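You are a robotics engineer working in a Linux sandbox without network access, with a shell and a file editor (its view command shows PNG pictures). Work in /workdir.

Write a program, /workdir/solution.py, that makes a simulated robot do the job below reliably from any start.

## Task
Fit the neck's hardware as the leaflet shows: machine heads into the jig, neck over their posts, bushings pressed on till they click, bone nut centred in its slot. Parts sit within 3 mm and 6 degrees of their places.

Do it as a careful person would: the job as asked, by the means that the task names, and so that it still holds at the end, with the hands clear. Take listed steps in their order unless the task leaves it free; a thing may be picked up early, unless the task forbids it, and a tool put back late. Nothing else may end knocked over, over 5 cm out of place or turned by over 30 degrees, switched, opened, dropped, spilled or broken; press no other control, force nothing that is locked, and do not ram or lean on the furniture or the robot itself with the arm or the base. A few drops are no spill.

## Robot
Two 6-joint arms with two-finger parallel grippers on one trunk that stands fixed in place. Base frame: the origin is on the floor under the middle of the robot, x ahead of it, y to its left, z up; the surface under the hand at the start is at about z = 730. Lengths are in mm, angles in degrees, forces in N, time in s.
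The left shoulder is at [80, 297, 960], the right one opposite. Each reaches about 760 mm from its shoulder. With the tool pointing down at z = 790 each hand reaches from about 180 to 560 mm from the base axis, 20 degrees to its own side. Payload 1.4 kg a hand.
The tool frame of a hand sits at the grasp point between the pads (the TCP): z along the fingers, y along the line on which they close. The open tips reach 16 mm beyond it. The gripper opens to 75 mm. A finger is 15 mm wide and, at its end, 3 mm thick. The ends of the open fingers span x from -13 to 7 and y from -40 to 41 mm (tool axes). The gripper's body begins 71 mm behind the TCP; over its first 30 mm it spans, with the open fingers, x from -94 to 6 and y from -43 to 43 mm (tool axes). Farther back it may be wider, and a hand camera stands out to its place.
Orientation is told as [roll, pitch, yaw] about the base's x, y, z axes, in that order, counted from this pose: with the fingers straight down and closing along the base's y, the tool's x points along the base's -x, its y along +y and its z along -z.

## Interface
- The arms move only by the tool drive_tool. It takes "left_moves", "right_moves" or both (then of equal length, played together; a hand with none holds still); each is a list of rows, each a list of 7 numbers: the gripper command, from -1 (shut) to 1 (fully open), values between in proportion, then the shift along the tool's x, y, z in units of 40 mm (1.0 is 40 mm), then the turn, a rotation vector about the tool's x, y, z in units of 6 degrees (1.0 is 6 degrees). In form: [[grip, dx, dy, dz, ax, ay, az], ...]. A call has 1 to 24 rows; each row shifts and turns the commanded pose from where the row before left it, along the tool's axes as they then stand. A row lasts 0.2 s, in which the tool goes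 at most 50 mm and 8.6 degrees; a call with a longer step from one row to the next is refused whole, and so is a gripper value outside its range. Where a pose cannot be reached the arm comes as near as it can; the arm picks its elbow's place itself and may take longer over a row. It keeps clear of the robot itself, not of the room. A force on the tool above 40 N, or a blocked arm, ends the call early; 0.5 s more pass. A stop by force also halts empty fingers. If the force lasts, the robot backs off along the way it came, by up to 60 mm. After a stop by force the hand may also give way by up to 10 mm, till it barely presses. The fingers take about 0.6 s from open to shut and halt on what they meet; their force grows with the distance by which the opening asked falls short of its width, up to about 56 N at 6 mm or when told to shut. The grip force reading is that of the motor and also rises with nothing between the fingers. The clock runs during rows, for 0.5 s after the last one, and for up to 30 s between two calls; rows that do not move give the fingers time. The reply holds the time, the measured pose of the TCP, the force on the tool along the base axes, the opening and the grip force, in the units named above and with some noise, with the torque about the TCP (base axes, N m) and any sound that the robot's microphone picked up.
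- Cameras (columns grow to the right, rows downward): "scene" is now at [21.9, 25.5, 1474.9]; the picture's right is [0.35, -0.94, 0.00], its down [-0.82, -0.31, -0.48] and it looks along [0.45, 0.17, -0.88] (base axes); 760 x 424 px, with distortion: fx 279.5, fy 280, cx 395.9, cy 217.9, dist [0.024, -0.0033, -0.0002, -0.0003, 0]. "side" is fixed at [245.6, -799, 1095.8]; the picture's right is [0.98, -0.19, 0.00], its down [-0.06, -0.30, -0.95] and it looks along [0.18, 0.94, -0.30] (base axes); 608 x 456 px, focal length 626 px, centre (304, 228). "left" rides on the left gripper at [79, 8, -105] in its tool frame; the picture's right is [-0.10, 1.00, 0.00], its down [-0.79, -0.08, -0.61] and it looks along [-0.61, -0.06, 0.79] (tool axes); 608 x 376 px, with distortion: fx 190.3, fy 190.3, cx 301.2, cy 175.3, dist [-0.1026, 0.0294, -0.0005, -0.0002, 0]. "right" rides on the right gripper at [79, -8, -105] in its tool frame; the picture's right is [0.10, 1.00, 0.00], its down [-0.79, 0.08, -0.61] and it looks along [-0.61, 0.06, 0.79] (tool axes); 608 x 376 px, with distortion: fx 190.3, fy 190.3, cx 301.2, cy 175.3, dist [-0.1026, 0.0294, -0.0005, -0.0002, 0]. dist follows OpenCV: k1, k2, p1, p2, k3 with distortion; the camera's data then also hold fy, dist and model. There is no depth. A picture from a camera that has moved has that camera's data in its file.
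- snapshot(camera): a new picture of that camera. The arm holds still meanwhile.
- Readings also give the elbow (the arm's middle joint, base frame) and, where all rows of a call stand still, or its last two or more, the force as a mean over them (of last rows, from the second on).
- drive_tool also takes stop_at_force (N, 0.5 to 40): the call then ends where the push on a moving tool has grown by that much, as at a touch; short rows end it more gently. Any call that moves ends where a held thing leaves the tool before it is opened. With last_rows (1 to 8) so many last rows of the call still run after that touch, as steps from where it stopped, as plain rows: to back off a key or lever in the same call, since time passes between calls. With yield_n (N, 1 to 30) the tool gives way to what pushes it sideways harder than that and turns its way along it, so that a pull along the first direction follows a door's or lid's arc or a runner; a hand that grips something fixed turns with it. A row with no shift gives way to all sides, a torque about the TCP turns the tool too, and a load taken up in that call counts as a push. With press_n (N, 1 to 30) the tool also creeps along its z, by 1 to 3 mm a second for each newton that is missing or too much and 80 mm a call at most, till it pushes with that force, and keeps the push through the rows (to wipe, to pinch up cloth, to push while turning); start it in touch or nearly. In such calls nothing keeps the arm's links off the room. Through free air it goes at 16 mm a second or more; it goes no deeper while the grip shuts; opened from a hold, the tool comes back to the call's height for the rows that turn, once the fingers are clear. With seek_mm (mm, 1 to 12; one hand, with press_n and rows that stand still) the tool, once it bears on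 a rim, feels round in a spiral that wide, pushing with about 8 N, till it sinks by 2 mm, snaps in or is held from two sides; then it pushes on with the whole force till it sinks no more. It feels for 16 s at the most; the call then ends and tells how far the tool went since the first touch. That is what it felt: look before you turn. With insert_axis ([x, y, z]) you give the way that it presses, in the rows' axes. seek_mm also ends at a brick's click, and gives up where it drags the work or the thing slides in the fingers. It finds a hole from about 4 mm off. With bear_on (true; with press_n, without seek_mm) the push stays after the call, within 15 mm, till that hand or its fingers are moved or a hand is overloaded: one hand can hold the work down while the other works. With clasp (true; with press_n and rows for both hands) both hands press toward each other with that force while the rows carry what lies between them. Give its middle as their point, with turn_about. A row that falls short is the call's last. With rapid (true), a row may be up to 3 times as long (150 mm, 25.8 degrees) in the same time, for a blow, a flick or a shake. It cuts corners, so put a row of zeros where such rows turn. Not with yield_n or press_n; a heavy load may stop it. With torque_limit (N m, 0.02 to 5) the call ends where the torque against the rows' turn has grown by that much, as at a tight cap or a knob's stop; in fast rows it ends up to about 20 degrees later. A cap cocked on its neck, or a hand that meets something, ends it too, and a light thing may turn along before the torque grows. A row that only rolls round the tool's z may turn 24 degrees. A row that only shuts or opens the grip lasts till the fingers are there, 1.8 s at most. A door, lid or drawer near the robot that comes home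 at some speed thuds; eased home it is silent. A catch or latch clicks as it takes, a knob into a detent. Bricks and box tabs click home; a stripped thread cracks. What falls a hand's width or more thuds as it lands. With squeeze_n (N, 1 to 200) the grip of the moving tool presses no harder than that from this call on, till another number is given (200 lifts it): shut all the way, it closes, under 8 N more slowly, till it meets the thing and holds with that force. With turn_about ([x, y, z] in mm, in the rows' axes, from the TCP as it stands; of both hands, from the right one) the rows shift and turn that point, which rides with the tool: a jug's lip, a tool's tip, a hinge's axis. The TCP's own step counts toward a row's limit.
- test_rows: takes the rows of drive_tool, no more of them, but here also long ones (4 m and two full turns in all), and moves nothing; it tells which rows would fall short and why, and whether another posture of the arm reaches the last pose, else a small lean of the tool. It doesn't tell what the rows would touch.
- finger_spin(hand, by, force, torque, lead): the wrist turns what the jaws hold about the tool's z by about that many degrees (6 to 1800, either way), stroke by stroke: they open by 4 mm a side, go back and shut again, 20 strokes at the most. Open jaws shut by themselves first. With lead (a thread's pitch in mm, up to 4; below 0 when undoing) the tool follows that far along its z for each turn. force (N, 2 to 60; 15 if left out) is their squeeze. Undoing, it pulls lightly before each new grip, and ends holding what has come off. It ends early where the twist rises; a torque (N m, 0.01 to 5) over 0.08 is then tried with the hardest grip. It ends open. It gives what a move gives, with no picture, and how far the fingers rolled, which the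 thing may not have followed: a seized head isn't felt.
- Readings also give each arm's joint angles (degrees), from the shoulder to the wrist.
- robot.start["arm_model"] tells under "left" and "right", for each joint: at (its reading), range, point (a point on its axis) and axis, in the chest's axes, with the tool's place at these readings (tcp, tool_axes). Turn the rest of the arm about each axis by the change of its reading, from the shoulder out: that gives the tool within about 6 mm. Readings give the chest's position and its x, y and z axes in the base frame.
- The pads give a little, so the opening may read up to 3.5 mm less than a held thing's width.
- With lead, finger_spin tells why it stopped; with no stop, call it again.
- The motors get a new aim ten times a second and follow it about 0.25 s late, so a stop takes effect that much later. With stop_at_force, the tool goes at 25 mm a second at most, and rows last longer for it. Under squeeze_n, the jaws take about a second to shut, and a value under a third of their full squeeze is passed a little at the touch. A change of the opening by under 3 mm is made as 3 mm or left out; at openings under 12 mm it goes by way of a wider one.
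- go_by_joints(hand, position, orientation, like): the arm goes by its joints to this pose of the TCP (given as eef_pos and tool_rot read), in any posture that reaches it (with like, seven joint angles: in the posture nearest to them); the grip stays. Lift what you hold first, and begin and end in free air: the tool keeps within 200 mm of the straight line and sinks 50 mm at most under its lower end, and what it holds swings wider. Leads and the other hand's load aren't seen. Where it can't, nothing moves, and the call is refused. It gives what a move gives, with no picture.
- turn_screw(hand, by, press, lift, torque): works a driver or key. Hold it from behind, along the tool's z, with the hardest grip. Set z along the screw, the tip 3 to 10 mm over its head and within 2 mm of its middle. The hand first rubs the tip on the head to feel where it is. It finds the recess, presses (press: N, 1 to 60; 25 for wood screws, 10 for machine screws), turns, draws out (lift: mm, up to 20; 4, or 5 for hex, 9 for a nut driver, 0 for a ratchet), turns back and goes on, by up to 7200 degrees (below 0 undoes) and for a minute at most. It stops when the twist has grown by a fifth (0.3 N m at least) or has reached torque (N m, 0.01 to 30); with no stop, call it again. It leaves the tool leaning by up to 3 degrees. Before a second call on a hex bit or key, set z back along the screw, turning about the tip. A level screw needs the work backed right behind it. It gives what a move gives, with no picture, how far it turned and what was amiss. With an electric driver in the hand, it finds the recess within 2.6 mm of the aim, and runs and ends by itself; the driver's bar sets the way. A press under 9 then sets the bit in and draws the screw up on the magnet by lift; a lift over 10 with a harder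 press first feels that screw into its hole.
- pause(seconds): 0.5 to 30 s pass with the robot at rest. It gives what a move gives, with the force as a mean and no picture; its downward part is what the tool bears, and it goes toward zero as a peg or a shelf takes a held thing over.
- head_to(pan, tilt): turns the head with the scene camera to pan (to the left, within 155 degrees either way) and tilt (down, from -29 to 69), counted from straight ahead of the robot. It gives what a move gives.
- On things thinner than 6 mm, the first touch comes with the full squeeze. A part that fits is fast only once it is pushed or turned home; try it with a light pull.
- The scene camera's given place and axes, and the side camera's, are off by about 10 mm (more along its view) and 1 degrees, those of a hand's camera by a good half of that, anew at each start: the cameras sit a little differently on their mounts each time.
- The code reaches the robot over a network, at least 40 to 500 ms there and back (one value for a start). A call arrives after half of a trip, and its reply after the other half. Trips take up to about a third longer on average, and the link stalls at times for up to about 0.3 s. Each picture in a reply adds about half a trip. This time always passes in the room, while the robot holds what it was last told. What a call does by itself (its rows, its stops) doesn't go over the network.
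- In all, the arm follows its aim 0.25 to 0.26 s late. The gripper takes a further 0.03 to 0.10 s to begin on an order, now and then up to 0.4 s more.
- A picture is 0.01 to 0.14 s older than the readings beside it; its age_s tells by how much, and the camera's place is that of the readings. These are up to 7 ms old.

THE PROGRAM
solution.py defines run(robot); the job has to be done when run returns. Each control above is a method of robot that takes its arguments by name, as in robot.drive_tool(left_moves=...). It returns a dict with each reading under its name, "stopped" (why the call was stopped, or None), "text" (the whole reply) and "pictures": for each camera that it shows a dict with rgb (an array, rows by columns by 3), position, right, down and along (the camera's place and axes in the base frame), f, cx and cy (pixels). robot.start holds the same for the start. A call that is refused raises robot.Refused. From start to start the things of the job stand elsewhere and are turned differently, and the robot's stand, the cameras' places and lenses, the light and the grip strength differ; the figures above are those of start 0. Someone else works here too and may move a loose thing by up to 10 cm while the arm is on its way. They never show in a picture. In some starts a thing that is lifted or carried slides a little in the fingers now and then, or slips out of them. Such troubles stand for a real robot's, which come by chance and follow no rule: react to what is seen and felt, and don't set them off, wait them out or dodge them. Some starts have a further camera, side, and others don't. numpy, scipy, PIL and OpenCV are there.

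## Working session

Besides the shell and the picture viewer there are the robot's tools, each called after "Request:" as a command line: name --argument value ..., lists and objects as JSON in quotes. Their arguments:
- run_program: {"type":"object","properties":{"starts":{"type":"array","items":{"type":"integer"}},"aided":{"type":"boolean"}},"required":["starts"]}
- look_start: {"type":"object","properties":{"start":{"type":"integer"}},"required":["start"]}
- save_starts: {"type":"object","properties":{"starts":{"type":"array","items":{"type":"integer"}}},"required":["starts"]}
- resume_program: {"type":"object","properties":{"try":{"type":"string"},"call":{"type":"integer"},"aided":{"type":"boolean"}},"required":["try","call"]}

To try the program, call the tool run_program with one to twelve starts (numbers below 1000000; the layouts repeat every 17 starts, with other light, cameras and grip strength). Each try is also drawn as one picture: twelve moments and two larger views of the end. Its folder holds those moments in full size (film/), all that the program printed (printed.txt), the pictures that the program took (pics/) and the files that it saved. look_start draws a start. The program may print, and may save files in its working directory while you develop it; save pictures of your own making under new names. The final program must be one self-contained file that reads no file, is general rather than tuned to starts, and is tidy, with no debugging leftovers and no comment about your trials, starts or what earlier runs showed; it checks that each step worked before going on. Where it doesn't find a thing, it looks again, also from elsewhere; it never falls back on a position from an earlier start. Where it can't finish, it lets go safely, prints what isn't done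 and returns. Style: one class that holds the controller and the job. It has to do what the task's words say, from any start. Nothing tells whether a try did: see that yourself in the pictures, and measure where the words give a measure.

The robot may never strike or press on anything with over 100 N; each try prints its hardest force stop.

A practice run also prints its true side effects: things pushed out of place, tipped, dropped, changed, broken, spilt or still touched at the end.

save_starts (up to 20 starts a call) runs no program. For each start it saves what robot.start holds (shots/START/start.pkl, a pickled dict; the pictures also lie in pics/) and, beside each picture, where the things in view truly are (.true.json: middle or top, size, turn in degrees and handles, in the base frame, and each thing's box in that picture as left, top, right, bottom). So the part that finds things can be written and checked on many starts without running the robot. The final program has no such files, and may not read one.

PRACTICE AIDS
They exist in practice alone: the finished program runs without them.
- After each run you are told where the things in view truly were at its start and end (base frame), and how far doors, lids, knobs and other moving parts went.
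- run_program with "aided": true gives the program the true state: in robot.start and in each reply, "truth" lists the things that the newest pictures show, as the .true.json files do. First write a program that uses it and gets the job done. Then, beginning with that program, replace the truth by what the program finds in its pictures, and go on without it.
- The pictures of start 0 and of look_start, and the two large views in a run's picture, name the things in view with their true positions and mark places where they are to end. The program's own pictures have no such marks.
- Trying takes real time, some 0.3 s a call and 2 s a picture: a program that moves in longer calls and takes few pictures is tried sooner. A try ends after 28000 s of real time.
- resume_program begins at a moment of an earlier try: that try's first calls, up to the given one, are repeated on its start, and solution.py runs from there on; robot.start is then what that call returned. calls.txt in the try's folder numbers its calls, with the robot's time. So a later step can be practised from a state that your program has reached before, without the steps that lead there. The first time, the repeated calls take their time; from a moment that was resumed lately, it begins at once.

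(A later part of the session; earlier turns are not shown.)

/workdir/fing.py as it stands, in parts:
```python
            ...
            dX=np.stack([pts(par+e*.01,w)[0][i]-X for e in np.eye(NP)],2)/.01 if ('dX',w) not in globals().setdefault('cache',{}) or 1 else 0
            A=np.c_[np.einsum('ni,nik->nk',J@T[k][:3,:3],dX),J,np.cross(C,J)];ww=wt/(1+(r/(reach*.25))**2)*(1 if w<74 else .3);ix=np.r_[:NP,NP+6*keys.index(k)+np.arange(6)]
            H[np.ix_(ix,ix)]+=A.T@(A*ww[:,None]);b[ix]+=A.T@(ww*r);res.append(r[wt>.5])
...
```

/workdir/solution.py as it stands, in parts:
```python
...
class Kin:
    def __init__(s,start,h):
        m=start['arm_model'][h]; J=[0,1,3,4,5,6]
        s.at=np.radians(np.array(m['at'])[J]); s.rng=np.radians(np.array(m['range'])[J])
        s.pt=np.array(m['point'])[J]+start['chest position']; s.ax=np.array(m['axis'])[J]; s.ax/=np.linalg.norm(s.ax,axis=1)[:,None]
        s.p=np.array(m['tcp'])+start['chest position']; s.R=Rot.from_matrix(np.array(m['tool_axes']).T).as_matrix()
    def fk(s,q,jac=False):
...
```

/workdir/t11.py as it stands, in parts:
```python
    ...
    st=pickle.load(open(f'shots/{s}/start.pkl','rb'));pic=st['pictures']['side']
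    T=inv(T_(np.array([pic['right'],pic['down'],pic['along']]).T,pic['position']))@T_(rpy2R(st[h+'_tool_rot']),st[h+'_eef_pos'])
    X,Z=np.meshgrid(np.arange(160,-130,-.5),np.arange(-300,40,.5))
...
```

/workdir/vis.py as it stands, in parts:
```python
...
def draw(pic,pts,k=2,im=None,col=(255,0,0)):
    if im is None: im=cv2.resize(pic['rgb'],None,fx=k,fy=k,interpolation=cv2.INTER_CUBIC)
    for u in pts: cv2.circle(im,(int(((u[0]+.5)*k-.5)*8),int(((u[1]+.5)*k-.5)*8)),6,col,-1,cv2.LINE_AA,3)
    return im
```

View /workdir/v/a.png

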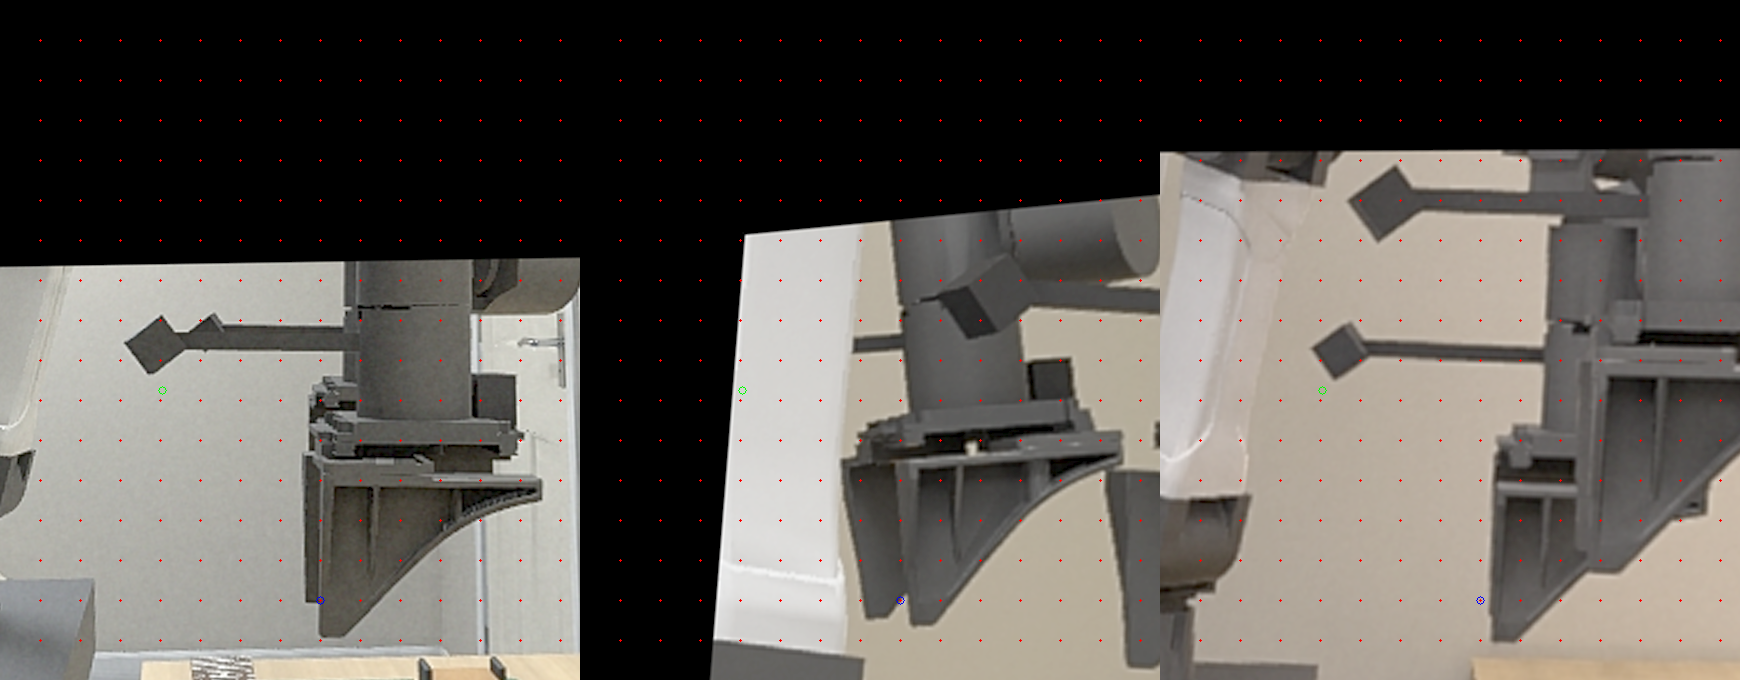

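```bash
cd /workdir
mkdir -p src dev old && mv e?.py t?.py t1?.py old/ 
cat > src/a_geom.py <<'EOF'
"""Fits the hardware of a guitar neck: machine heads, neck, bushings and nut.

Every thing is a set of convex solids whose edges are matched to the pictures. One Kalman filter
holds the places of all things together with the errors of the arms and cameras. The arms are
commanded joint by joint, with their friction and softness allowed for.
Lengths are in mm and forces in N; poses are 4 x 4 matrices.
"""
from types import SimpleNamespace

import cv2
import numpy as np
from scipy.spatial import ConvexHull
from scipy.spatial.transform import Rotation

DEG = np.pi / 180
UP = np.array([0.0, 0.0, 1.0])


# ------------------------------------------------------------------ rigid motions

def cross_matrix(v):
    return np.array([[0, -v[2], v[1]], [v[2], 0, -v[0]], [-v[1], v[0], 0]])


def turn(vector):
    """Rotation matrix of a rotation vector."""
    angle = np.linalg.norm(vector)
    k = cross_matrix(np.asarray(vector) / max(angle, 1e-12))
    return np.eye(3) + np.sin(angle) * k + (1 - np.cos(angle)) * k @ k


def pose(at=(0, 0, 0), axes=np.eye(3)):
    out = np.eye(4)
    out[:3, :3], out[:3, 3] = axes, at
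    return out


def flat(x=0.0, y=0.0, z=0.0, yaw=0.0):
    """An upright pose; yaw in degrees."""
    return pose((x, y, z), turn(UP * yaw * DEG))


def invert(t):
    return pose(-t[:3, :3].T @ t[:3, 3], t[:3, :3].T)


def carry(t, points):
    return np.asarray(points, float) @ t[:3, :3].T + t[:3, 3]


def twist(six):
    """Pose of a shift followed by a rotation vector."""
    return pose(six[:3], turn(six[3:]))


def untwist(t):
    return np.r_[t[:3, 3], Rotation.from_matrix(t[:3, :3]).as_rotvec()]


def gap(goal, now):
    """Shift and rotation vector from one pose to another, along their common parent's axes."""
    return untwist(pose(goal[:3, 3] - now[:3, 3], goal[:3, :3] @ now[:3, :3].T))


def adjoint(t):
    """Turns a small twist of a frame into the same motion told in the frame's parent."""
    out = np.kron(np.eye(2), t[:3, :3])
    out[:3, 3:] = cross_matrix(t[:3, 3]) @ t[:3, :3]
    return out


def yaw_of(t):
    return np.arctan2(t[1, 0], t[0, 0]) / DEG


def lean_of(t):
    return np.arccos(np.clip(t[2, 2], -1, 1)) / DEG


def wrap(degrees):
    return (degrees + 180) % 360 - 180


def spread(shift, angle):
    """Six standard deviations from mm and degrees, each one number or three."""
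    return np.r_[np.ones(3) * shift, np.ones(3) * angle * DEG]


def attitude(yaw, tilt):
    """Tool axes with a level closing line: fingers tilted away from the camera, then turned."""
    return turn(UP * yaw * DEG) @ turn((0, -tilt * DEG, 0)) @ np.diag([-1.0, 1.0, -1.0])


EOF
cat > src/b_shapes.py <<'EOF'
# ------------------------------------------------------------------ shapes of the things

COLOURS = {
    "unknown": (np.nan,) * 3, "table": (225, 190, 140), "felt": (75, 125, 95),
    "ply": (230, 190, 125), "ply side": (105, 80, 45), "steel": (180, 185, 190),
    "black": (50, 50, 55), "cork": (215, 155, 95), "cork side": (125, 85, 50),
    "maple": (230, 190, 105), "maple side": (125, 95, 40), "rosewood": (110, 80, 68),
    "rosewood side": (55, 35, 22), "hole": (55, 40, 22), "bone": (235, 235, 228),
    "bone side": (160, 160, 148), "ivory": (240, 235, 205), "ivory side": (160, 155, 125),
    "chrome": (225, 225, 220), "chrome side": (105, 125, 100), "brass": (215, 175, 65),
    "brass side": (80, 85, 25), "peg": (95, 70, 45), "finger": (45, 45, 45)}
MATERIALS = list(COLOURS)
PALETTE = np.array(list(COLOURS.values()), float)

BOARD_HALF = (165.0, 370.0)
BOARD_THICKNESS = 9.0
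POST_ROW, POST_PITCH, POST_HEIGHT = 21.0, 37.0, 37.0
POCKET_FLOOR, POCKET_RIM = 15.0, 21.0
HOUSING_HEIGHT = 11.0
STOCK_THICKNESS = 14.0
NUT_SLOT = (0.0, 92.0, 20.0)

# The outline of a finger: tool z, outer y, back edge x, inner y (y counted from the pad).
FINGER = np.array([
    (15, 2.79, -7.2, 0.20), (12, 3.46, -9.9, 0.19), (8, 4.23, -13.5, 0.20), (3, 5.13, -18.0, 0.20),
    (-3, 6.14, -23.0, 0.48), (-10, 7.41, -28.8, 0.81), (-18, 10.36, -35.1, 1.43),
    (-27, 14.23, -42.0, 2.04), (-36, 17.97, -48.8, 2.59), (-44, 21.32, -54.8, 3.07)])
FINGER_FRONT, FINGER_TIP = 5.85, 16.0


def box(x0, x1, y0, y1, corner=0.0):
    (x0, x1), (y0, y1), c = sorted((x0, x1)), sorted((y0, y1)), corner
    if not c:
        return [(x0, y0), (x1, y0), (x1, y1), (x0, y1)]
    return [(x0 + c, y0), (x1 - c, y0), (x1, y0 + c), (x1, y1 - c),
            (x1 - c, y1), (x0 + c, y1), (x0, y1 - c), (x0, y0 + c)]


def disc(x, y, radius, sides=14):
    angle = np.arange(sides) * 2 * np.pi / sides
    radius *= 2 / (1 + np.cos(np.pi / sides))
    return np.c_[x + radius * np.cos(angle), y + radius * np.sin(angle)]


def prism(outline, low, high, top, side=None, edges="top bottom upright", step=3.0):
    """A convex solid over an anticlockwise outline, with points along the named edges."""
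    outline = np.array(outline, float)
    count = len(outline)
    lower, upper = (np.c_[outline, np.full(count, z)] for z in (low, high))
    sides = np.cross(np.roll(lower, -1, 0) - lower, UP)
    normals = np.vstack([UP, -UP, sides / np.linalg.norm(sides, axis=1, keepdims=True)])
    ends = {"top": (upper, np.roll(upper, -1, 0)), "bottom": (lower, np.roll(lower, -1, 0)),
            "upright": (lower, upper)}
    samples = []
    for name in edges.split():
        for a, b in zip(*ends[name]):
            length = np.linalg.norm(b - a)
            n = max(1, round(length / step))
            samples += [np.r_[a + (b - a) * (i + 0.5) / n, (b - a) / n] for i in range(n)]
    return (np.c_[normals, (normals * np.vstack([upper[0], lower[0], lower])).sum(1)],
            [top] + [side or top] * (count + 1), samples, np.vstack([lower, upper]))


def hull(points, material):
    planes = np.unique(ConvexHull(points).equations.round(5), axis=0) * [1, 1, 1, -1]
    return planes, [material] * len(planes), [], np.array(points, float)


def shape(solids):
    """Joins solids: their planes, the planes' materials, edge points and edge pieces."""
    samples = np.array([s for solid in solids for s in solid[2]]).reshape(-1, 6)
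    return SimpleNamespace(
        planes=np.vstack([solid[0] for solid in solids]),
        materials=np.array([MATERIALS.index(m) for solid in solids for m in solid[1]]),
        first=np.cumsum([0] + [len(solid[0]) for solid in solids[:-1]]),
        corners=np.vstack([solid[3] for solid in solids]),
        points=samples[:, :3], pieces=samples[:, 3:])


def board_shape():
    x, y = BOARD_HALF
    return shape([prism(box(-3000, 3000, -3000, 3000), -30, -BOARD_THICKNESS, "table", edges=""),
                  prism(box(-x, x, -y, y), -BOARD_THICKNESS, 0, "felt", "ply side", "top", 8)])


def jig_shape():
    """Origin under the middle of the pockets, y toward the heel."""
    solids = [prism(box(-48, 48, -75, 75, 3), 0, 12, "ply", "ply side", "top bottom", 5),
              prism(box(-36, 36, 70, 572), 0, 12, "ply", "ply side", "top bottom", 8),
              prism(box(-39, 39, -56, 56), 12, POCKET_FLOOR, "steel", edges="top", step=4),
              prism(box(-29, 29, 493.5, 553.5), 12, 26, "cork", "cork side", step=4)]
    near, far, half, wall = 11.55, 34.35, 10.4, 3.7
    walls = [(near - wall, near, -half, half), (near - wall, far + wall, -half - wall, -half),
             (near - wall, far + wall, half, half + wall), (far, far + wall, -1, half),
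             (far, far + wall, -half, -9)]
    for side in (-1, 1):
        solids.append(prism(box(side * 29.5, side * 35.5, 507, 546), 12, 37.5, "black", step=4))
        solids += [prism(box(side * x0, side * x1, y + y0, y + y1), POCKET_FLOOR, POCKET_RIM, "black",
                         step=4) for y in (-POST_PITCH, 0, POST_PITCH) for x0, x1, y0, y1 in walls]
    return shape(solids)


def neck_shape():
    """Origin under the middle of the holes, y toward the heel."""
    stock = [(0, -80), (36.2, -61.4), (36.2, 58.9), (24, 72), (-24, 72), (-36.2, 58.9),
             (-35.3, -52), (-30, -67.2)]
    rims = "top bottom"
    solids = [
        prism(stock, 0, STOCK_THICKNESS, "maple", "maple side", rims, 4),
        prism([(-24, 72), (24, 72), (21.5, 86), (-21.5, 86)], 0, STOCK_THICKNESS, "maple",
              "maple side", rims, 4),
        prism([(-21.5, 85), (21.5, 85), (28, 558.4), (-28, 558.4)], 8, 19.9, "maple", "maple side", ""),
        prism([(-21.55, 94.8), (21.55, 94.8), (28.05, 558.4), (-28.05, 558.4)], 19, 25, "rosewood",
              "rosewood side", "top", 8),
        prism(box(-21.5, 21.5, 85, 89.3), 19.9, 23.5, "rosewood", "rosewood side", rims, 4)]
    solids += [prism(disc(x, y, 5.0), STOCK_THICKNESS - 1, STOCK_THICKNESS + 0.02, "hole", edges="top")
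               for x in (-POST_ROW, POST_ROW) for y in (-POST_PITCH, 0, POST_PITCH)]
    frets = 94.7 + 648.5 * (1 - 2 ** (-np.arange(23) / 12))
    solids += [prism(disc(0, frets[n - 1:n + 1].mean(), 3.2, 8), 24, 25.03, "bone", edges="top")
               for n in (3, 5, 7, 9, 15, 17, 19, 21)]
    return shape(solids)


def head_shape(shaft):
    """Origin under the post, x toward the key, whose shaft runs at y = shaft."""
    return shape([
        prism(box(-8.2, 12.2, -9.2, 9.2), 0, HOUSING_HEIGHT, "chrome", "chrome side", "top", 2.5),
        prism(disc(0, 0, 4.5, 8), HOUSING_HEIGHT, 15, "unknown", edges=""),
        prism(disc(0, 0, 3, 10), 15, POST_HEIGHT - 3, "chrome side", edges="upright"),
        prism(disc(0, 0, 2.4, 8), POST_HEIGHT - 3, POST_HEIGHT - 1, "chrome", edges="top", step=2),
        prism(box(13, 28, shaft - 1.5, shaft + 1.5), 5.5, 7.5, "chrome", edges="top", step=2.5),
        prism(box(28.5, 40.5, shaft - 8.5, shaft + 8.5, 1.5), 4, 9, "ivory", "ivory side",
              "top bottom", 2.5)])


def bushing_shape():
    """Origin in the middle of the shank's end."""
    return shape([prism(disc(0, 0, 4.7), 0, 7, "brass side", edges="bottom upright", step=2),
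                  prism(disc(0, 0, 7.5), 7, 9.5, "brass side", edges="", step=2),
                  prism(disc(0, 0, 6.6), 9, 10, "brass", edges="top", step=2),
                  prism(disc(0, 0, 3.2, 12), 9, 10.02, "hole", edges="top", step=2)])


def nut_shape():
    """Origin in the middle of the underside, x along its length."""
    return shape([prism(box(-21.5, 21.5, -2.5, 2.5), 0, 10, "bone", "bone side", step=2.5)])


def gripper_shape(opening, grow=0.0):
    """Fingers and body in the tool frame, grown by a margin."""
    outline = np.vstack([(FINGER_TIP, 2.6, -6.5, 0.2), FINGER, (-58, 28, -100, 3)])
    solids = [prism(box(-100, 8, -48, 48), -100, -58, "finger", edges="")]
    for side in (-1, 1):
        for part in (outline[[0, 4, 6]], outline[[6, 10]], outline[10:]):
            points = [(x, side * (opening / 2 + y), z + grow) for z, outer, back, inner in part
                      for x in (FINGER_FRONT + grow, back - grow) for y in (inner - grow, outer + grow)]
            solids.append(hull(points, "finger"))
    return shape(solids)


def cast(scene, origin, rays):
    """How far along each ray the (shape, pose) pairs are first hit, and on which material."""
    depth, material = np.full(len(rays), np.inf), np.zeros(len(rays), int)
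    for form, place in scene:
        start, way = carry(invert(place), origin), rays @ place[:3, :3]
        way[np.abs(way) < 1e-9] = 1e-9
        ends = (np.array([form.corners.min(0), form.corners.max(0)])[:, None] - start) / way
        near = np.flatnonzero(ends.min(0).max(1) < np.minimum(ends.max(0).min(1), depth))
        if not len(near):
            continue
        slope = (way[near] @ form.planes[:, :3].T).astype("f4")
        slope[np.abs(slope) < 1e-7] = 1e-7
        reach = (form.planes[:, 3] - form.planes[:, :3] @ start).astype("f4") / slope
        inward = np.where(slope < 0, reach, -np.inf)
        enter = np.maximum.reduceat(inward, form.first, 1)
        leave = np.minimum.reduceat(np.where(slope > 0, reach, np.inf), form.first, 1)
        first = np.where((enter < leave) & (enter > 0), enter, np.inf).min(1)
        hit = first < depth[near]
        depth[near[hit]] = first[hit]
        material[near[hit]] = form.materials[np.abs(inward[hit] - first[hit, None]).argmin(1)]
    return depth, material


def distance(form, points):
    """Lower bound of each point's distance from a shape; below zero inside."""
    outside = points @ form.planes[:, :3].T - form.planes[:, 3]
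    return np.maximum.reduceat(outside, form.first, 1).min(1)


EOF
cat > src/c_image.py <<'EOF'
# ------------------------------------------------------------------ pictures

def project(lens, points):
    """Pixels of points given in the camera's frame."""
    x, y = (points[..., i] / np.maximum(points[..., 2], 1e-3) for i in (0, 1))
    k1, k2, p1, p2, k3 = lens.get("dist", np.zeros(5))
    r = np.minimum(x * x + y * y, 12)
    bend = 1 + r * (k1 + r * (k2 + r * k3))
    u = x * bend + 2 * p1 * x * y + p2 * (r + 2 * x * x)
    v = y * bend + p1 * (r + 2 * y * y) + 2 * p2 * x * y
    return np.stack([lens["f"] * u + lens["cx"], lens.get("fy", lens["f"]) * v + lens["cy"]], -1)


def in_picture(lens, points, margin=3):
    pixels = project(lens, points)
    size = np.array(lens["rgb"].shape[1::-1])
    return ((points[..., 2] > 15) & (np.hypot(points[..., 0], points[..., 1]) < 2.2 * points[..., 2])
            & (pixels > margin).all(-1) & (pixels < size - 1 - margin).all(-1))


def camera_pose(lens):
    axes = np.array([lens["right"], lens["down"], lens["along"]], float).T
    return pose(lens["position"], Rotation.from_matrix(axes).as_matrix())


def showing_edges(lens, form, place, scene):
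    """The edge points of a shape that show in a picture, and the step in colour across each.

    The shape's place and those in the scene are given in the camera's frame."""
    points = carry(place, form.points)
    across = np.cross(points, form.pieces @ place[:3, :3].T)[:, :2]
    size = np.linalg.norm(across, axis=1)
    facing = size > 0.2 * np.linalg.norm(points, axis=1) * np.linalg.norm(form.pieces, axis=1)
    i = np.flatnonzero(in_picture(lens, points) & facing)
    rays = points[i] / points[i, 2:]
    pixel = np.c_[across[i] / size[i, None], np.zeros(len(i))] / lens["f"]
    depth, material = cast(scene, np.zeros(3), np.vstack([rays + pixel * k for k in (1.2, -1.2, 0.15, -0.15)]))
    colour = PALETTE[material.reshape(4, -1)]
    wide, close = np.nan_to_num(colour[0] - colour[1]), np.nan_to_num(colour[2] - colour[3])
    strength = np.linalg.norm(close, axis=1)
    good = ((depth.reshape(4, -1)[2:].min(0) > points[i, 2] * 0.996 - 0.4) & (strength > 35)
            & (np.linalg.norm(close - wide, axis=1) < 0.5 * strength))
    return form.points[i[good]], form.pieces[i[good]], wide[good]


def finger_edges(lens, place, opening):
    """Like showing_edges, for the outline of the two fingers."""
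    z = np.linspace(14.5, -43, 48)
    outer, back, inner = (np.interp(-z, -FINGER[:, 0], FINGER[:, i]) for i in (1, 2, 3))
    front = np.full(len(z), FINGER_FRONT)
    points, pieces = [], []
    for side in (-1, 1):
        curves = [np.c_[x, side * (opening / 2 + y), z]
                  for x, y in ((front, outer), (back, inner), (front, inner))]
        out, rear, fore = (project(lens, carry(place, curve)) for curve in curves)
        shown = [z < np.inf] + [(side * (a[:, 0] - np.interp(a[:, 1], b[:, 1], b[:, 0])) < -0.3)
                                & (a[:, 1] < out[-1, 1] - 8) for a, b in ((rear, fore), (fore, rear))]
        for curve, keep, way in zip(curves, shown, (side, -side, -side)):
            points.append(curve[keep])
            pieces.append(np.gradient(curve, axis=0)[keep] * way)
    points = np.vstack(points)
    return points, np.vstack(pieces), np.tile([-90.0, -110.0, -90.0], (len(points), 1))


def edge_motion(lens, place, points, pieces):
    """Pixels of edge points, their normals, lengths, and how they move with a twist of the shape."""
    seen = carry(place, points)
    pixels = project(lens, seen)
    slope = np.stack([project(lens, seen + axis * 0.02) - pixels for axis in place[:3, :3].T], 2) / 0.02
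    along = np.einsum("nij,nj->ni", slope, pieces)
    length = np.linalg.norm(along, axis=1) + 1e-9
    normals = np.c_[-along[:, 1], along[:, 0]] / length[:, None]
    return pixels, normals, length, np.concatenate([slope, np.cross(points[:, None], slope)], 2)


def edge_offsets(image, pixels, normals, steps, reach):
    """How far along its normal each expected colour step is found, and how clearly (0 to 1)."""
    offsets = np.arange(-reach - 1, reach + 1.01, 0.5)
    line = pixels[:, None] + normals[:, None] * offsets[None, :, None]
    sideways = normals[:, None, ::-1] * [1, -1]
    colours = sum(cv2.remap(image, (line + sideways * k).astype("f4"), None, cv2.INTER_LINEAR,
                            borderMode=cv2.BORDER_REPLICATE) for k in (-0.8, 0, 0.8)) / 3
    level = np.einsum("nkc,nc->nk", colours, steps / (steps ** 2).sum(1, keepdims=True))
    rise = (level[:, 4:] - level[:, :-4] + level[:, 3:-1] - level[:, 1:-3]) / 2
    offsets, before, here, after = offsets[3:-3], rise[:, :-2], rise[:, 1:-1], rise[:, 2:]
    peaks = np.where((here >= before) & (here > after), here, 0)
    best = (np.arange(len(pixels)),
            (np.minimum(peaks, 0.6) * np.exp(-0.5 * (offsets / reach) ** 2)).argmax(1))
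    a, b, c = before[best], here[best], after[best]
    fine = 0.25 * np.clip((a - c) / np.minimum(a - 2 * b + c, -1e-6), -1, 1)
    return offsets[best[1]] + fine, np.clip((peaks[best] - 0.07) / 0.18, 0, 1)


def best_shift(image, pixels, normals, steps, motion):
    """Searches normally distributed unknowns for the values that lay edge points on their edges.

    motion tells how each point moves in the picture for one standard deviation of each unknown."""
    random = np.random.RandomState(0)
    keep = random.permutation(len(pixels))[:220]
    pixels, motion = pixels[keep], motion[keep]
    wanted = (normals[:, :, None] * (steps / (steps ** 2).sum(1, keepdims=True))[:, None])[keep]
    wanted = wanted.reshape(-1, 6).astype("f4")
    mean, cover = np.zeros(motion.shape[2]), np.eye(motion.shape[2]) * 1.7
    for _ in range(12):
        scatter = np.sqrt(np.einsum("nik,kl,nil->", motion, cover, motion) / len(keep))
        blur = np.clip(scatter / 4, 0.8, 3.5)
        soft = cv2.GaussianBlur(image, (0, 0), blur)
        slopes = np.concatenate([cv2.Sobel(soft, -1, *way, ksize=1) for way in ((1, 0), (0, 1))], 2)
        slopes[[0, -1]] = slopes[:, [0, -1]] = 0
        tries = random.multivariate_normal(mean, cover, 1500)
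        u, v = (np.clip(pixels[:, i] + tries @ motion[:, i].T + 0.5, 0, image.shape[1 - i] - 1).astype(int)
                for i in (0, 1))
        rise = np.einsum("snk,nk->sn", slopes[v, u], wanted) * np.hypot(blur, 1) * 1.25
        score = np.clip(rise, -0.1, 0.5).mean(1) - 0.002 * (tries ** 2).sum(1)
        best = tries[np.argsort(-score)[:80]]
        mean, cover = best.mean(0), np.cov(best.T) * 1.2
        if scatter < 1.2:
            break
    return mean


EOF
```

```text
(no output)
```

```bash
cd /workdir && sed -i 's/, "finger": (45, 45, 45)}/}/; s/"finger"/"unknown"/g' src/b_shapes.py && cat > src/d_state.py <<'EOF'
# ------------------------------------------------------------------ the controller and the job

JOINTS = [0, 1, 3, 4, 5, 6]
STIFFNESS = np.array([80, 80, 80, 10, 10, 10]) * 1000.0   # N mm per radian
FRICTION = np.array([0.45, 1.6, 1.25, 1.0, 1.0, 0.8]) * DEG  # first guess of each joint's lag
EASY_POSTURE = np.array([0, 35, 95, 45, 90, 0]) * DEG
WANDER = spread(1.2, 0.25)   # what the model of an arm's errors leaves unexplained
LYING = spread((1, 1, 0), (0, 0, 1))   # the ways in which a thing slides on a level top


class Job:
    """The robot, what is known of it and of the things, and the steps of the job."""

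    def __init__(self, robot):
        self.robot = robot
        self.reply = robot.start
        self.nodes, self.things = [], []
        self.cover = np.zeros((0, 0))
        self.left, self.right = self.hands = [self.new_hand(name) for name in ("left", "right")]

    # ---- what is known: a tree of frames with a joint covariance

    def new_node(self, name, parent, local, sigma, form=None):
        size = len(self.cover)
        node = SimpleNamespace(name=name, parent=parent, local=local, form=form, errors=None,
                               slot=slice(size, size + len(sigma)), number=len(self.nodes))
        self.cover = np.pad(self.cover, (0, len(sigma)))
        self.cover[node.slot, node.slot] = np.diag(sigma ** 2)
        self.nodes.append(node)
        if form is not None:
            self.things.append(node)
        return node

    def new_hand(self, name):
        """An arm's unknowns: local error, base error, and each joint's offset, scale and flex."""
        start = self.robot.start
        model, chest = start["arm_model"][name], np.array(start["chest position"])
        sigma = np.r_[WANDER, spread(9, 0.5), np.repeat([2.2, 0.8, 1.0], 6) * DEG]
        hand = self.new_node(name, None, None, sigma)
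        hand.errors = np.zeros(len(sigma))
        hand.zero, hand.limits = (np.array(model[key])[JOINTS] * DEG for key in ("at", "range"))
        hand.pivots, hand.axes = np.array(model["point"])[JOINTS] + chest, np.array(model["axis"])[JOINTS]
        hand.axes /= np.linalg.norm(hand.axes, axis=1, keepdims=True)
        hand.home = pose(model["tcp"] + chest, Rotation.from_matrix(np.array(model["tool_axes"]).T).as_matrix())
        hand.q, hand.aim = self.joints_read(hand), self.pose_read(hand)
        hand.lag, hand.grip = np.array([-FRICTION, FRICTION]), 1.0
        mount = invert(hand.aim) @ camera_pose(start["pictures"][name])
        hand.camera = self.new_node(name, hand, mount, spread((4, 4, 8), 0.5))
        return hand

    def place(self, node):
        if node is None:
            return np.eye(4)
        if node.errors is not None:
            return self.true_tool(node, node.q)[0]
        return self.place(node.parent) @ node.local

    def slack(self, node):
        """How a frame moves, along its own axes, with each of the unknowns."""
        out = np.zeros((6, len(self.cover)))
        if node is None:
            return out
        if node.errors is not None:
            place, jacobian, terms = self.true_tool(node, node.q)
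            world = np.hstack([np.eye(6), adjoint(pose(-place[:3, 3])), jacobian @ terms])
            out[:, node.slot] = np.kron(np.eye(2), place[:3, :3].T) @ world
            return out
        out[:, node.slot] = np.eye(6)
        return out + adjoint(invert(node.local)) @ self.slack(node.parent)

    def between(self, frame, node):
        """Pose of a node in another's frame, and how it changes with the unknowns."""
        seen = invert(self.place(frame)) @ self.place(node)
        return seen, self.slack(node) - adjoint(invert(seen)) @ self.slack(frame)

    def learn(self, sense, prior, change, weight):
        """Takes in a change that was found, with this weight, in what `sense` makes of the unknowns."""
        link = self.cover @ sense.T
        step = link @ np.linalg.solve(prior, change)
        self.cover -= link @ np.linalg.solve(np.eye(len(prior)) + weight @ prior, weight) @ link.T
        self.cover = (self.cover + self.cover.T) / 2
        for node in self.nodes:
            if node.errors is not None:
                node.errors = node.errors + step[node.slot]
            else:
                node.local = node.local @ twist(step[node.slot])

    def attach(self, node, parent):
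        """From now on a thing moves with another."""
        node.local, sense = self.between(parent, node)
        node.parent = parent
        change = np.eye(len(self.cover))
        change[node.slot] = sense
        self.cover = change @ self.cover @ change.T

    def doubt(self, node, sigma):
        self.cover[node.slot, node.slot] += np.diag(sigma ** 2)

    def suppose(self, node, parent, local, sigma):
        """Forgets where a thing was, and takes it to be about here."""
        node.parent, node.local = parent, local
        self.cover[node.slot] = self.cover[:, node.slot] = 0
        self.doubt(node, sigma)

    def constrain(self, node, local, sigma):
        """Takes in that a thing's pose on its parent is this one, in the ways whose sigma is finite."""
        sense = np.eye(len(self.cover))[node.slot]
        prior, weight = self.cover[node.slot, node.slot] + np.eye(6) * 1e-10, np.diag(sigma ** -2.0)
        pull = weight @ untwist(invert(node.local) @ local)
        self.learn(sense, prior, prior @ np.linalg.solve(np.eye(6) + weight @ prior, pull), weight)

    # ---- seeing

    def view(self, camera, lens=None):
        """A picture, good for as long as the camera stays where it is."""
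        lens = lens or self.robot.snapshot(camera=camera.name)["pictures"][camera.name]
        image = cv2.GaussianBlur(lens["rgb"].astype("f4"), (0, 0), 0.6)
        return SimpleNamespace(camera=camera, lens=lens, image=image)

    def scene(self, camera):
        solid = [(thing.form, thing) for thing in self.things]
        solid += [(gripper_shape(self.opening(hand), 1.0), hand) for hand in self.hands]
        back = invert(self.place(camera))
        return [(form, back @ self.place(node)) for form, node in solid]

    def match(self, view, nodes, edges=None):
        """Lays the edges of some things on a picture. Tells for each the share of edges found."""
        start, senses = zip(*(self.between(view.camera, node) for node in nodes))
        sense, count = np.vstack(senses), 6 * len(nodes)
        sizes = [min(np.abs(node.form.corners).max(), 300) if node.form else 40 for node in nodes]
        floor = np.concatenate([spread(0.1, 0.1 / size / DEG) for size in sizes])
        prior = sense @ self.cover @ sense.T + np.diag(floor ** 2)
        # Each thing has one more unknown: how far its bright faces bleed into dark ones.
        stiff = np.eye(count + len(nodes)) / 0.2 ** 2
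        stiff[:count, :count] = np.linalg.inv(prior)
        found = np.zeros(len(stiff))
        others = [] if edges else [item for item, thing in zip(self.scene(view.camera), self.things + self.hands)
                                   if all(thing is not node for node in nodes)]

        def gather(shown=None):
            places = [place @ twist(found[6 * i:6 * i + 6]) for i, place in enumerate(start)]
            if shown is None:
                scene = others + [(node.form, place) for node, place in zip(nodes, places)]
                shown = [edges(place) if edges else showing_edges(view.lens, node.form, place, scene)
                         for node, place in zip(nodes, places)]
            parts = [edge_motion(view.lens, place, *part[:2]) for place, part in zip(places, shown)]
            owner = np.repeat(np.arange(len(nodes)), [len(part[0]) for part in parts])
            pixels, normals, lengths, own = (np.concatenate(column) for column in zip(*parts))
            motion = (own[:, :, None] * np.eye(len(nodes))[owner][:, None, :, None]).reshape(len(own), 2, count)
            return shown, owner, pixels, normals, lengths, motion, np.vstack([part[2] for part in shown])

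        shown, owner, pixels, normals, lengths, motion, steps = gather()
        result = SimpleNamespace(share=np.zeros(len(nodes)), length=np.zeros(len(nodes)), lesson=None)
        if len(owner) < 8:
            return result
        values, vectors = np.linalg.eigh(prior)
        root = vectors * np.sqrt(np.maximum(values, 0))
        if np.percentile(np.linalg.norm(motion @ root, axis=(1, 2)), 80) > 2.0:
            found[:count] = root @ best_shift(view.image, pixels, normals, steps, motion @ root)
            shown = None
        for reach, afresh in ((4, False), (3, False), (2.5, True), (2, False), (2, False)):
            shown, owner, pixels, normals, lengths, motion, steps = gather(None if afresh else shown)
            if len(owner) < 8:
                return result
            offsets, clear = edge_offsets(view.image, pixels, normals, steps, reach)
            bleed = -np.clip(steps.mean(1) / 120, -1, 1)[:, None] * np.eye(len(nodes))[owner]
            rows = np.c_[np.einsum("ni,nik->nk", normals, motion), bleed]
            offsets += rows[:, :count] @ found[:count]
            trust = np.minimum(lengths, 5) / 5 / (0.5 ** 2 + 0.3 ** 2 * (motion[:, :, 0::6] ** 2 + motion[:, :, 1::6] ** 2).sum((1, 2)))
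            for _ in range(3):
                weights = trust * clear / (1 + ((offsets - rows @ found) / (0.28 * reach)) ** 2)
                weight = rows.T @ (rows * weights[:, None])
                found = np.linalg.solve(stiff + weight, rows.T @ (weights * offsets))
        hits = clear * (np.abs(offsets - rows @ found) < 1.0)
        result.length = np.bincount(owner, lengths, len(nodes))
        result.share = np.bincount(owner, hits * lengths, len(nodes)) / (result.length + 1e-6)
        weight = weight[:count, :count] - weight[:count, count:] @ np.linalg.solve(
            (weight + stiff)[count:, count:], weight[count:, :count])
        result.surprise = np.sqrt(found[:count] @ stiff[:count, :count] @ found[:count])
        result.lesson = sense, prior, found[:count], weight
        result.pixels, result.hits = pixels, hits
        return result

    def locate(self, view, node, need=0.5):
        """Finds a thing near where it is expected. Tells whether it is there."""
        result = self.match(view, [node])
        if result.share[0] < need or result.length[0] < 25:
            return False
        self.learn(*result.lesson)
        return True

    def calibrate_camera(self, hand, view):
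        opening = self.opening(hand)
        result = self.match(view, [hand], lambda place: finger_edges(view.lens, place, opening))
        if result.share[0] > 0.5:
            self.learn(*result.lesson)
        return result.share[0] > 0.5

EOF
cat > src/e_motion.py <<'EOF'
    # ---- the arms

    def pose_read(self, hand):
        axes = Rotation.from_euler("xyz", self.reply[hand.name + "_tool_rot"], degrees=True).as_matrix()
        return pose(self.reply[hand.name + "_eef_pos"], axes @ attitude(0, 0))

    def joints_read(self, hand):
        """The joint readings, refined by the finer reading of the tool's place."""
        q = np.array(self.reply[hand.name + "_joint angles"])[JOINTS] * DEG
        place, jacobian = self.nominal_tool(hand, q)
        weigh = 0.035 * DEG / spread(0.1, 0.1)
        rows = jacobian * weigh[:, None]
        return q + np.linalg.solve(rows.T @ rows + np.eye(6), rows.T @ (gap(self.pose_read(hand), place) * weigh))

    def opening(self, hand):
        return self.reply[hand.name + "_gripper_width"]

    def force(self, hand):
        return np.array(self.reply[hand.name + "_contact_force"])

    @staticmethod
    def nominal_tool(hand, q):
        """The tool's pose as the robot reads it at these joint angles, and its Jacobian."""
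        axes, origin, lines = np.eye(3), np.zeros(3), []
        for axis, pivot, angle in zip(hand.axes, hand.pivots, q - hand.zero):
            lines.append((axes @ axis, axes @ pivot + origin))
            axes = axes @ turn(axis * angle)
            origin = lines[-1][1] - axes @ pivot
        place = pose(origin, axes) @ hand.home
        ways, pivots = np.array(lines).transpose(1, 0, 2)
        return place, np.vstack([np.cross(ways, place[:3, 3] - pivots).T, ways.T])

    def true_tool(self, hand, q):
        """The tool's pose with the arm's errors, its Jacobian, and the terms of the joints' errors."""
        levers = self.nominal_tool(hand, q)[1][2] / 400
        terms = np.hstack([np.eye(6), np.diag(q - EASY_POSTURE), np.diag(levers)])
        place, jacobian = self.nominal_tool(hand, q + terms @ hand.errors[12:])
        place = twist(hand.errors[6:12]) @ place
        return pose(place[:3, 3] + hand.errors[:3], turn(hand.errors[3:6]) @ place[:3, :3]), jacobian, terms

    def solve(self, hand, goal, q=EASY_POSTURE):
        """Joint angles for a pose, well inside their limits, and by how much they miss it."""
        low, high = (hand.limits + np.array([5, -5]) * DEG).T
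        low[2] = 25 * DEG
        weigh, last = spread(1, 200 / DEG), np.inf
        for _ in range(30):
            place, jacobian, _ = self.true_tool(hand, q)
            error = gap(goal, place) * weigh
            miss = np.linalg.norm(error)
            if miss < 0.02 or abs(last - miss) < 0.01 * miss:
                break
            rows, last = jacobian * weigh[:, None], miss
            step = np.linalg.solve(rows.T @ rows + np.eye(6) * (1 + 20 * miss), rows.T @ error)
            q = np.clip(q + step * min(1, 0.7 / np.abs(step).max()), low, high)
        return q, miss

    def take(self, reply):
        """Takes in new readings. An arm's local error fades as it moves."""
        self.reply = reply
        for hand in self.hands:
            before, hand.q = hand.q, self.joints_read(hand)
            travel = np.linalg.norm((hand.q - before) * [450, 450, 350, 240, 240, 100])
            if travel < 0.5:
                continue
            keep, local = np.exp(-(travel + 3) / 100), slice(hand.slot.start, hand.slot.start + 6)
            hand.errors[:6] *= keep
            self.cover[local] *= keep
            self.cover[:, local] *= keep
            self.cover[local, local] += np.diag(WANDER ** 2 * (1 - keep ** 2))

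    def command(self, hand, path):
        """Plays joint commands, one a row. Tells whether all of them ran."""
        rows = []
        for q in path:
            goal = self.nominal_tool(hand, np.clip(q, *hand.limits.T))[0]
            whole = untwist(invert(hand.aim) @ goal)
            count = 1 + int(max(np.linalg.norm(whole[:3]) / 48, np.linalg.norm(whole[3:]) / (8.3 * DEG)))
            for left in range(count, 0, -1):
                step = untwist(invert(hand.aim) @ goal) / left
                hand.aim = hand.aim @ twist(step)
                rows.append([float(v) for v in np.r_[hand.grip, step / spread(40, 6)]])
        for first in range(0, len(rows), 24):
            self.take(self.robot.drive_tool(**{hand.name + "_moves": rows[first:first + 24]}))
            if self.reply["stopped"] or "out of reach" in self.reply["text"]:
                hand.aim = self.pose_read(hand)
                return False
        return True

    def follow(self, hand, path, hold=2):
        """Goes through joint postures, leading each joint by its lag, and ends at rest."""
        middle, half = hand.lag.mean(0), (hand.lag[1] - hand.lag[0]) / 2
        commands, way, turning_point = [], np.zeros(6), hand.q
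        for q in path:
            ahead = np.abs(q - turning_point) > 0.12 * DEG
            way = np.where(ahead, np.sign(q - turning_point), way)
            turning_point = np.where(ahead, q, turning_point)
            commands.append(q + middle + half * way)
        begin = hand.q
        done = self.command(hand, commands + commands[-1:] * hold + [path[-1] + middle])
        short = path[-1] - hand.q
        for joint in np.flatnonzero(done & ((path[-1] - begin) * way > 0.8 * DEG) & (np.abs(short) < 1.5 * DEG)):
            hand.lag[int(way[joint] > 0), joint] += 0.3 * short[joint]
        return done

    def line(self, hand, goal, step, q=None):
        """Joint postures along a straight way to a pose."""
        q = hand.q if q is None else q
        start = self.true_tool(hand, q)[0]
        end, miss = self.solve(hand, goal, q)
        if miss > 1:
            end = self.solve(hand, goal)[0]
        shift = goal[:3, 3] - start[:3, 3]
        count = 1 + int(max(np.linalg.norm(shift) / step, np.abs(end - q).max() / (0.22 * step * DEG)))
        path = []
        for share in np.arange(1, count) / count:
            guess = q + (end - q) * share
            axes = self.true_tool(hand, guess)[0][:3, :3]
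            path.append(self.solve(hand, pose(start[:3, 3] + shift * share, axes), guess)[0])
        return path + [end]

    def move(self, hand, goal, step=30.0):
        return self.follow(hand, self.line(hand, goal, step))

    def set_fingers(self, hand, opening):
        hand.grip = float(np.clip(opening / 37.5 - 1, -1, 1))
        self.take(self.robot.drive_tool(**{hand.name + "_moves": [[hand.grip] + [0.0] * 6] * 3}))

EOF
cat > mk.py <<'EOF'
import sys,glob
s=''.join(open(f).read() for f in sorted(glob.glob('src/*.py')))
if len(sys.argv)>1: s+='\n\n'+open('dev/dbg.py').read()+'\n'+open(sys.argv[1]).read()
open('solution.py','w').write(s)
open('core.py','w').write(''.join(open(f).read() for f in sorted(glob.glob('src/*.py'))))
EOF
cat > dev/dbg.py <<'EOF'
import pickle,time,os,traceback
np.set_printoptions(suppress=True,linewidth=220,precision=2)
LOG=open('log.txt','w')
def P(*a): print(*a,file=LOG,flush=True)
def six(v): return np.r_[v[:3],v[3:]/DEG].round(2)
def desc(t): return f"[{t[0,3]:.1f} {t[1,3]:.1f} {t[2,3]:.1f} y{yaw_of(t):.1f} l{lean_of(t):.1f}]"
class Dev(Job):
    def __init__(s,robot):
        s.n=0;s.truth=robot.start.get('truth');s.keep=[];s.t0=time.process_time();os.makedirs('im',exist_ok=True);s.cur=None;s.calls=0
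        super().__init__(robot)
    def flush(s):
        if s.cur is not None: cv2.imwrite(f'im/{s.cur.n:03d}.jpg',s.cur.draw[...,::-1],[1,90])
    def view(s,camera,lens=None):
        s.flush()
        if lens is None:
            r=s.robot.snapshot(camera=camera.name);lens=r['pictures'][camera.name];s.truth=r.get('truth');s.calls+=1
        v=super().view(camera,lens);v.n=s.n;s.n+=1;v.draw=cv2.resize(lens['rgb'],None,fx=2,fy=2,interpolation=cv2.INTER_CUBIC);s.cur=v
        P(f'VIEW {v.n} {camera.name} t={s.reply["time_s"]} call={s.calls} cpu={time.process_time()-s.t0:.0f}',desc(s.place(camera.parent)))
        pickle.dump(dict(lens=lens,truth=s.truth,reply=dict(s.reply,pictures=None,truth=None),cam=camera.number,nodes=[dict(vars(n),form=None,camera=None,parent=n.parent and n.parent.number) for n in s.nodes],cover=s.cover.astype('f4')),open(f'im/{v.n:03d}.pkl','wb'))
        return v
    def match(s,view,nodes,*a,**k):
        r=super().match(view,nodes,*a,**k)
        if r.lesson is not None:
            for u,h in zip(r.pixels,r.hits): cv2.circle(view.draw,(int((u[0]*2+.5)*8),int((u[1]*2+.5)*8)),7,(255,0,0) if h>.5 else (0,0,255),-1,cv2.LINE_AA,3)
            P('   match',[n.name for n in nodes],r.share.round(2),r.length.round(0),'surp %.1f'%r.surprise,six(r.lesson[2][:6]))
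        else: P('   match',[n.name for n in nodes],'unseen')
        return r
    def take(s,reply):
        s.calls+=1
        super().take(reply)
        x=[l for l in reply['text'].split('\n') if l and not l.startswith(('left_','right_','time_s','chest','head pan','left joints','right joints'))]
        if x or reply['stopped']: P('   !!',reply['stopped'],x)
    def true(s,name): return [t for t in s.truth if name in t['name']]
    def state(s,h,tag=''): P('  ',tag,h.name,desc(s.place(h)),'F',s.force(h),'w',s.opening(h),s.reply[h.name+'_grasp_force'])
def run(robot):
    j=Dev(robot)
    try: script(j)
    except Exception: P(traceback.format_exc());print(traceback.format_exc()[-600:])
    j.flush();P('end',j.reply['time_s'],'cpu',time.process_time()-j.t0)
def from_truth(j):
    T={t['name']:t for t in j.truth};b=T['green job board']['centre']
    j.board=j.new_node('board',None,flat(b[0],b[1],739),spread(.2,.01),board_shape())
    j.jig=j.new_node('jig',j.board,flat(96,-243.2),LYING*.5+spread(.1,.02),jig_shape())
    j.neck=j.new_node('neck',j.board,flat(-118,-243.2,14),LYING*.5+spread(.1,.02),neck_shape())
    j.bushings=[j.new_node('bush',j.board,flat(x,y,8),spread(.3,.5),bushing_shape()) for x in(0,-42) for y in(-18,22,62)]
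    j.nut=j.new_node('nut',j.board,flat(-21,120,8),spread(.3,.5),nut_shape())
    j.heads=[]
    for t in j.truth:
        if 'machine' in t['name']:
            sh=-5 if 'bass' in t['name'] else 5;c=t['centre']
            T=flat(c[0]-b[0],c[1]-b[1],c[2]-739-18,t['yaw']+(90 if sh<0 else -90))@flat(-16,-.4*sh)
            h=j.new_node(t['name'][:4],j.board,T,spread(1,1.5) if not t['tilt'] else spread(4,15),head_shape(sh));h.shaft=sh;j.heads.append(h)
EOF
cat > dev/x1.py <<'EOF'
def script(j):
    from_truth(j);h=j.right
    for hand in j.hands:
        v=j.view(hand.camera,j.robot.start['pictures'][hand.name]);P(j.calibrate_camera(hand,v),six(untwist(hand.camera.local)))
    def look():
        v=j.view(h.camera);r=j.match(v,[j.board,j.jig,j.neck])
        if r.lesson is not None: j.learn(*r.lesson)
        return v
    B=j.place(j.jig)[:3,3];rs=np.random.RandomState(0)
    j.move(h,pose(B+[-60,0,130],attitude(15,10)));v=look()
    for t in j.heads: j.locate(v,t)
    def mv(goal,step,tag):
        q0=h.q;q=j.solve(h,goal,h.q)[0];j.move(h,goal,step);P(tag,'dq',(q-q0)/DEG,'err',(q-h.q)/DEG,six(gap(goal,j.place(h)))[:3],'lag',(h.lag/DEG).ravel())
    for i in range(10):
        g=pose(B+[-30,0,90]+rs.uniform(-1,1,3)*[40,50,10],attitude(20+rs.uniform(-30,30),rs.uniform(15,35)))
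        mv(g,30,'far')
        if i%2==0:
            v=look()
            for t in j.heads: j.locate(v,t)
        g=flat(*rs.uniform(-3,3,2),-20)@g;mv(g,5,'down')
        mv(g,5,'again')
        mv(flat(*rs.uniform(-3,3,3))@g,5,'small')
    g=pose(B+[0,0,70],attitude(20,25));j.move(h,g);q0=h.q;rec=[]
    for i in range(70):
        a=np.sign(q0-h.q+rs.randn(6)*.5*DEG)*rs.uniform(.9,2.8,6)*FRICTION*[0,0,0,1,1,1];c=h.q+h.lag.mean(0);q=h.q
        j.command(h,[c+a,c]+[c]*(i%2));rec.append((a,h.q-q,i%2))
    pickle.dump((rec,h.lag),open('rec.pkl','wb'))
EOF
python mk.py dev/x1.py; python -c "import core"
```

```text
(no output)
```

Request:
run_program --starts '[0,5]' --aided true

```text
start 0: the program ran to its end; ended at 166 s after 118 calls; force stops 0; side effects: none; picture: runs/010_start0/film.png
truly, at the start (base frame, mm): maple guitar neck middle [276.0, 147.0, 765.0], turned -90.0 degrees; treble machine head middle [370.0, 77.0, 757.0], turned -86.0 degrees; treble machine head middle [370.0, 26.0, 757.0], turned -95.0 degrees; treble machine head middle [302.0, -215.0, 757.0], turned -4.0 degrees; bass machine head middle [370.0, -80.0, 757.0], turned -86.0 degrees; bass machine head middle [363.0, -249.0, 750.0], turned 171.0 degrees; bass machine head middle [370.0, -187.0, 757.0], turned -88.0 degrees; bone string nut middle [373.0, 270.0, 752.0], turned -90.0 degrees; brass bushing middle [352.0, 212.0, 752.0], turned 90.0 degrees; brass bushing middle [352.0, 172.0, 752.0], turned 90.0 degrees; brass bushing middle [352.0, 132.0, 752.0], turned 90.0 degrees; brass bushing middle [394.0, 212.0, 752.0], turned 90.0 degrees; brass bushing middle [394.0, 172.0, 752.0], turned 90.0 degrees; brass bushing middle [394.0, 132.0, 752.0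], turned 90.0 degrees; green job board middle [394.0, 150.0, 741.0], turned -90.0 degrees; headstock jig middle [490.0, 156.0, 758.0], turned -90.0 degrees
truly, at the end (base frame, mm): maple guitar neck middle [276.0, 147.0, 765.0], turned -90.0 degrees; treble machine head middle [370.0, 77.0, 757.0], turned -86.0 degrees; treble machine head middle [370.0, 26.0, 757.0], turned -95.0 degrees; treble machine head middle [302.0, -215.0, 757.0], turned -4.0 degrees; bass machine head middle [370.0, -80.0, 757.0], turned -86.0 degrees; bass machine head middle [363.0, -249.0, 750.0], turned 171.0 degrees; bass machine head middle [370.0, -187.0, 757.0], turned -88.0 degrees; bone string nut middle [373.0, 270.0, 752.0], turned -90.0 degrees; brass bushing middle [352.0, 212.0, 752.0], turned 90.0 degrees; brass bushing middle [352.0, 172.0, 752.0], turned 90.0 degrees; brass bushing middle [352.0, 132.0, 752.0], turned 90.0 degrees; brass bushing middle [394.0, 212.0, 752.0], turned 90.0 degrees; brass bushing middle [394.0, 172.0, 752.0], turned 90.0 degrees; brass bushing middle [394.0, 132.0, 752.0], turned 90.0 degrees; green job board middle [394.0, 150.0, 741.0], turned -90.0 degrees; headstock jig middle [490.0, 156.0, 758.0], turned -90.0 degrees

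start 5: the program ran to its end; ended at 201 s after 118 calls; force stops 0; side effects: none; picture: runs/010_start5/film.png
truly, at the start (base frame, mm): maple guitar neck middle [326.0, 97.0, 765.0], turned -90.0 degrees; treble machine head middle [420.0, 27.0, 757.0], turned -86.0 degrees; treble machine head middle [420.0, -24.0, 757.0], turned -95.0 degrees; treble machine head middle [420.0, -79.0, 757.0], turned -88.0 degrees; bass machine head middle [420.0, -130.0, 757.0], turned -86.0 degrees; bass machine head middle [420.0, -185.0, 757.0], turned -95.0 degrees; bass machine head middle [416.0, -267.0, 757.0], turned 98.0 degrees; bone string nut middle [423.0, 220.0, 752.0], turned -90.0 degrees; brass bushing middle [402.0, 162.0, 752.0], turned 90.0 degrees; brass bushing middle [402.0, 122.0, 752.0], turned 90.0 degrees; brass bushing middle [402.0, 82.0, 752.0], turned 90.0 degrees; brass bushing middle [444.0, 162.0, 752.0], turned 90.0 degrees; brass bushing middle [444.0, 122.0, 752.0], turned 90.0 degrees; brass bushing middle [444.0, 82.0, 752.0], turned 90.0 degrees; green job board middle [444.0, 100.0, 741.0], turned -90.0 degrees; headstock jig middle [540.0, 106.0, 758.0], turned -90.0 degrees
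truly, at the end (base frame, mm): maple guitar neck middle [326.0, 97.0, 765.0], turned -90.0 degrees; treble machine head middle [420.0, 27.0, 757.0], turned -86.0 degrees; treble machine head middle [420.0, -24.0, 757.0], turned -95.0 degrees; treble machine head middle [420.0, -79.0, 757.0], turned -88.0 degrees; bass machine head middle [420.0, -130.0, 757.0], turned -86.0 degrees; bass machine head middle [420.0, -185.0, 757.0], turned -95.0 degrees; bass machine head middle [416.0, -267.0, 757.0], turned 98.0 degrees; bone string nut middle [423.0, 220.0, 752.0], turned -90.0 degrees; brass bushing middle [402.0, 162.0, 752.0], turned 90.0 degrees; brass bushing middle [402.0, 122.0, 752.0], turned 90.0 degrees; brass bushing middle [402.0, 82.0, 752.0], turned 90.0 degrees; brass bushing middle [444.0, 162.0, 752.0], turned 90.0 degrees; brass bushing middle [444.0, 122.0, 752.0], turned 90.0 degrees; brass bushing middle [444.0, 82.0, 752.0], turned 90.0 degrees; green job board middle [444.0, 100.0, 741.0], turned -90.0 degrees; headstock jig middle [540.0, 106.0, 758.0], turned -90.0 degrees
```

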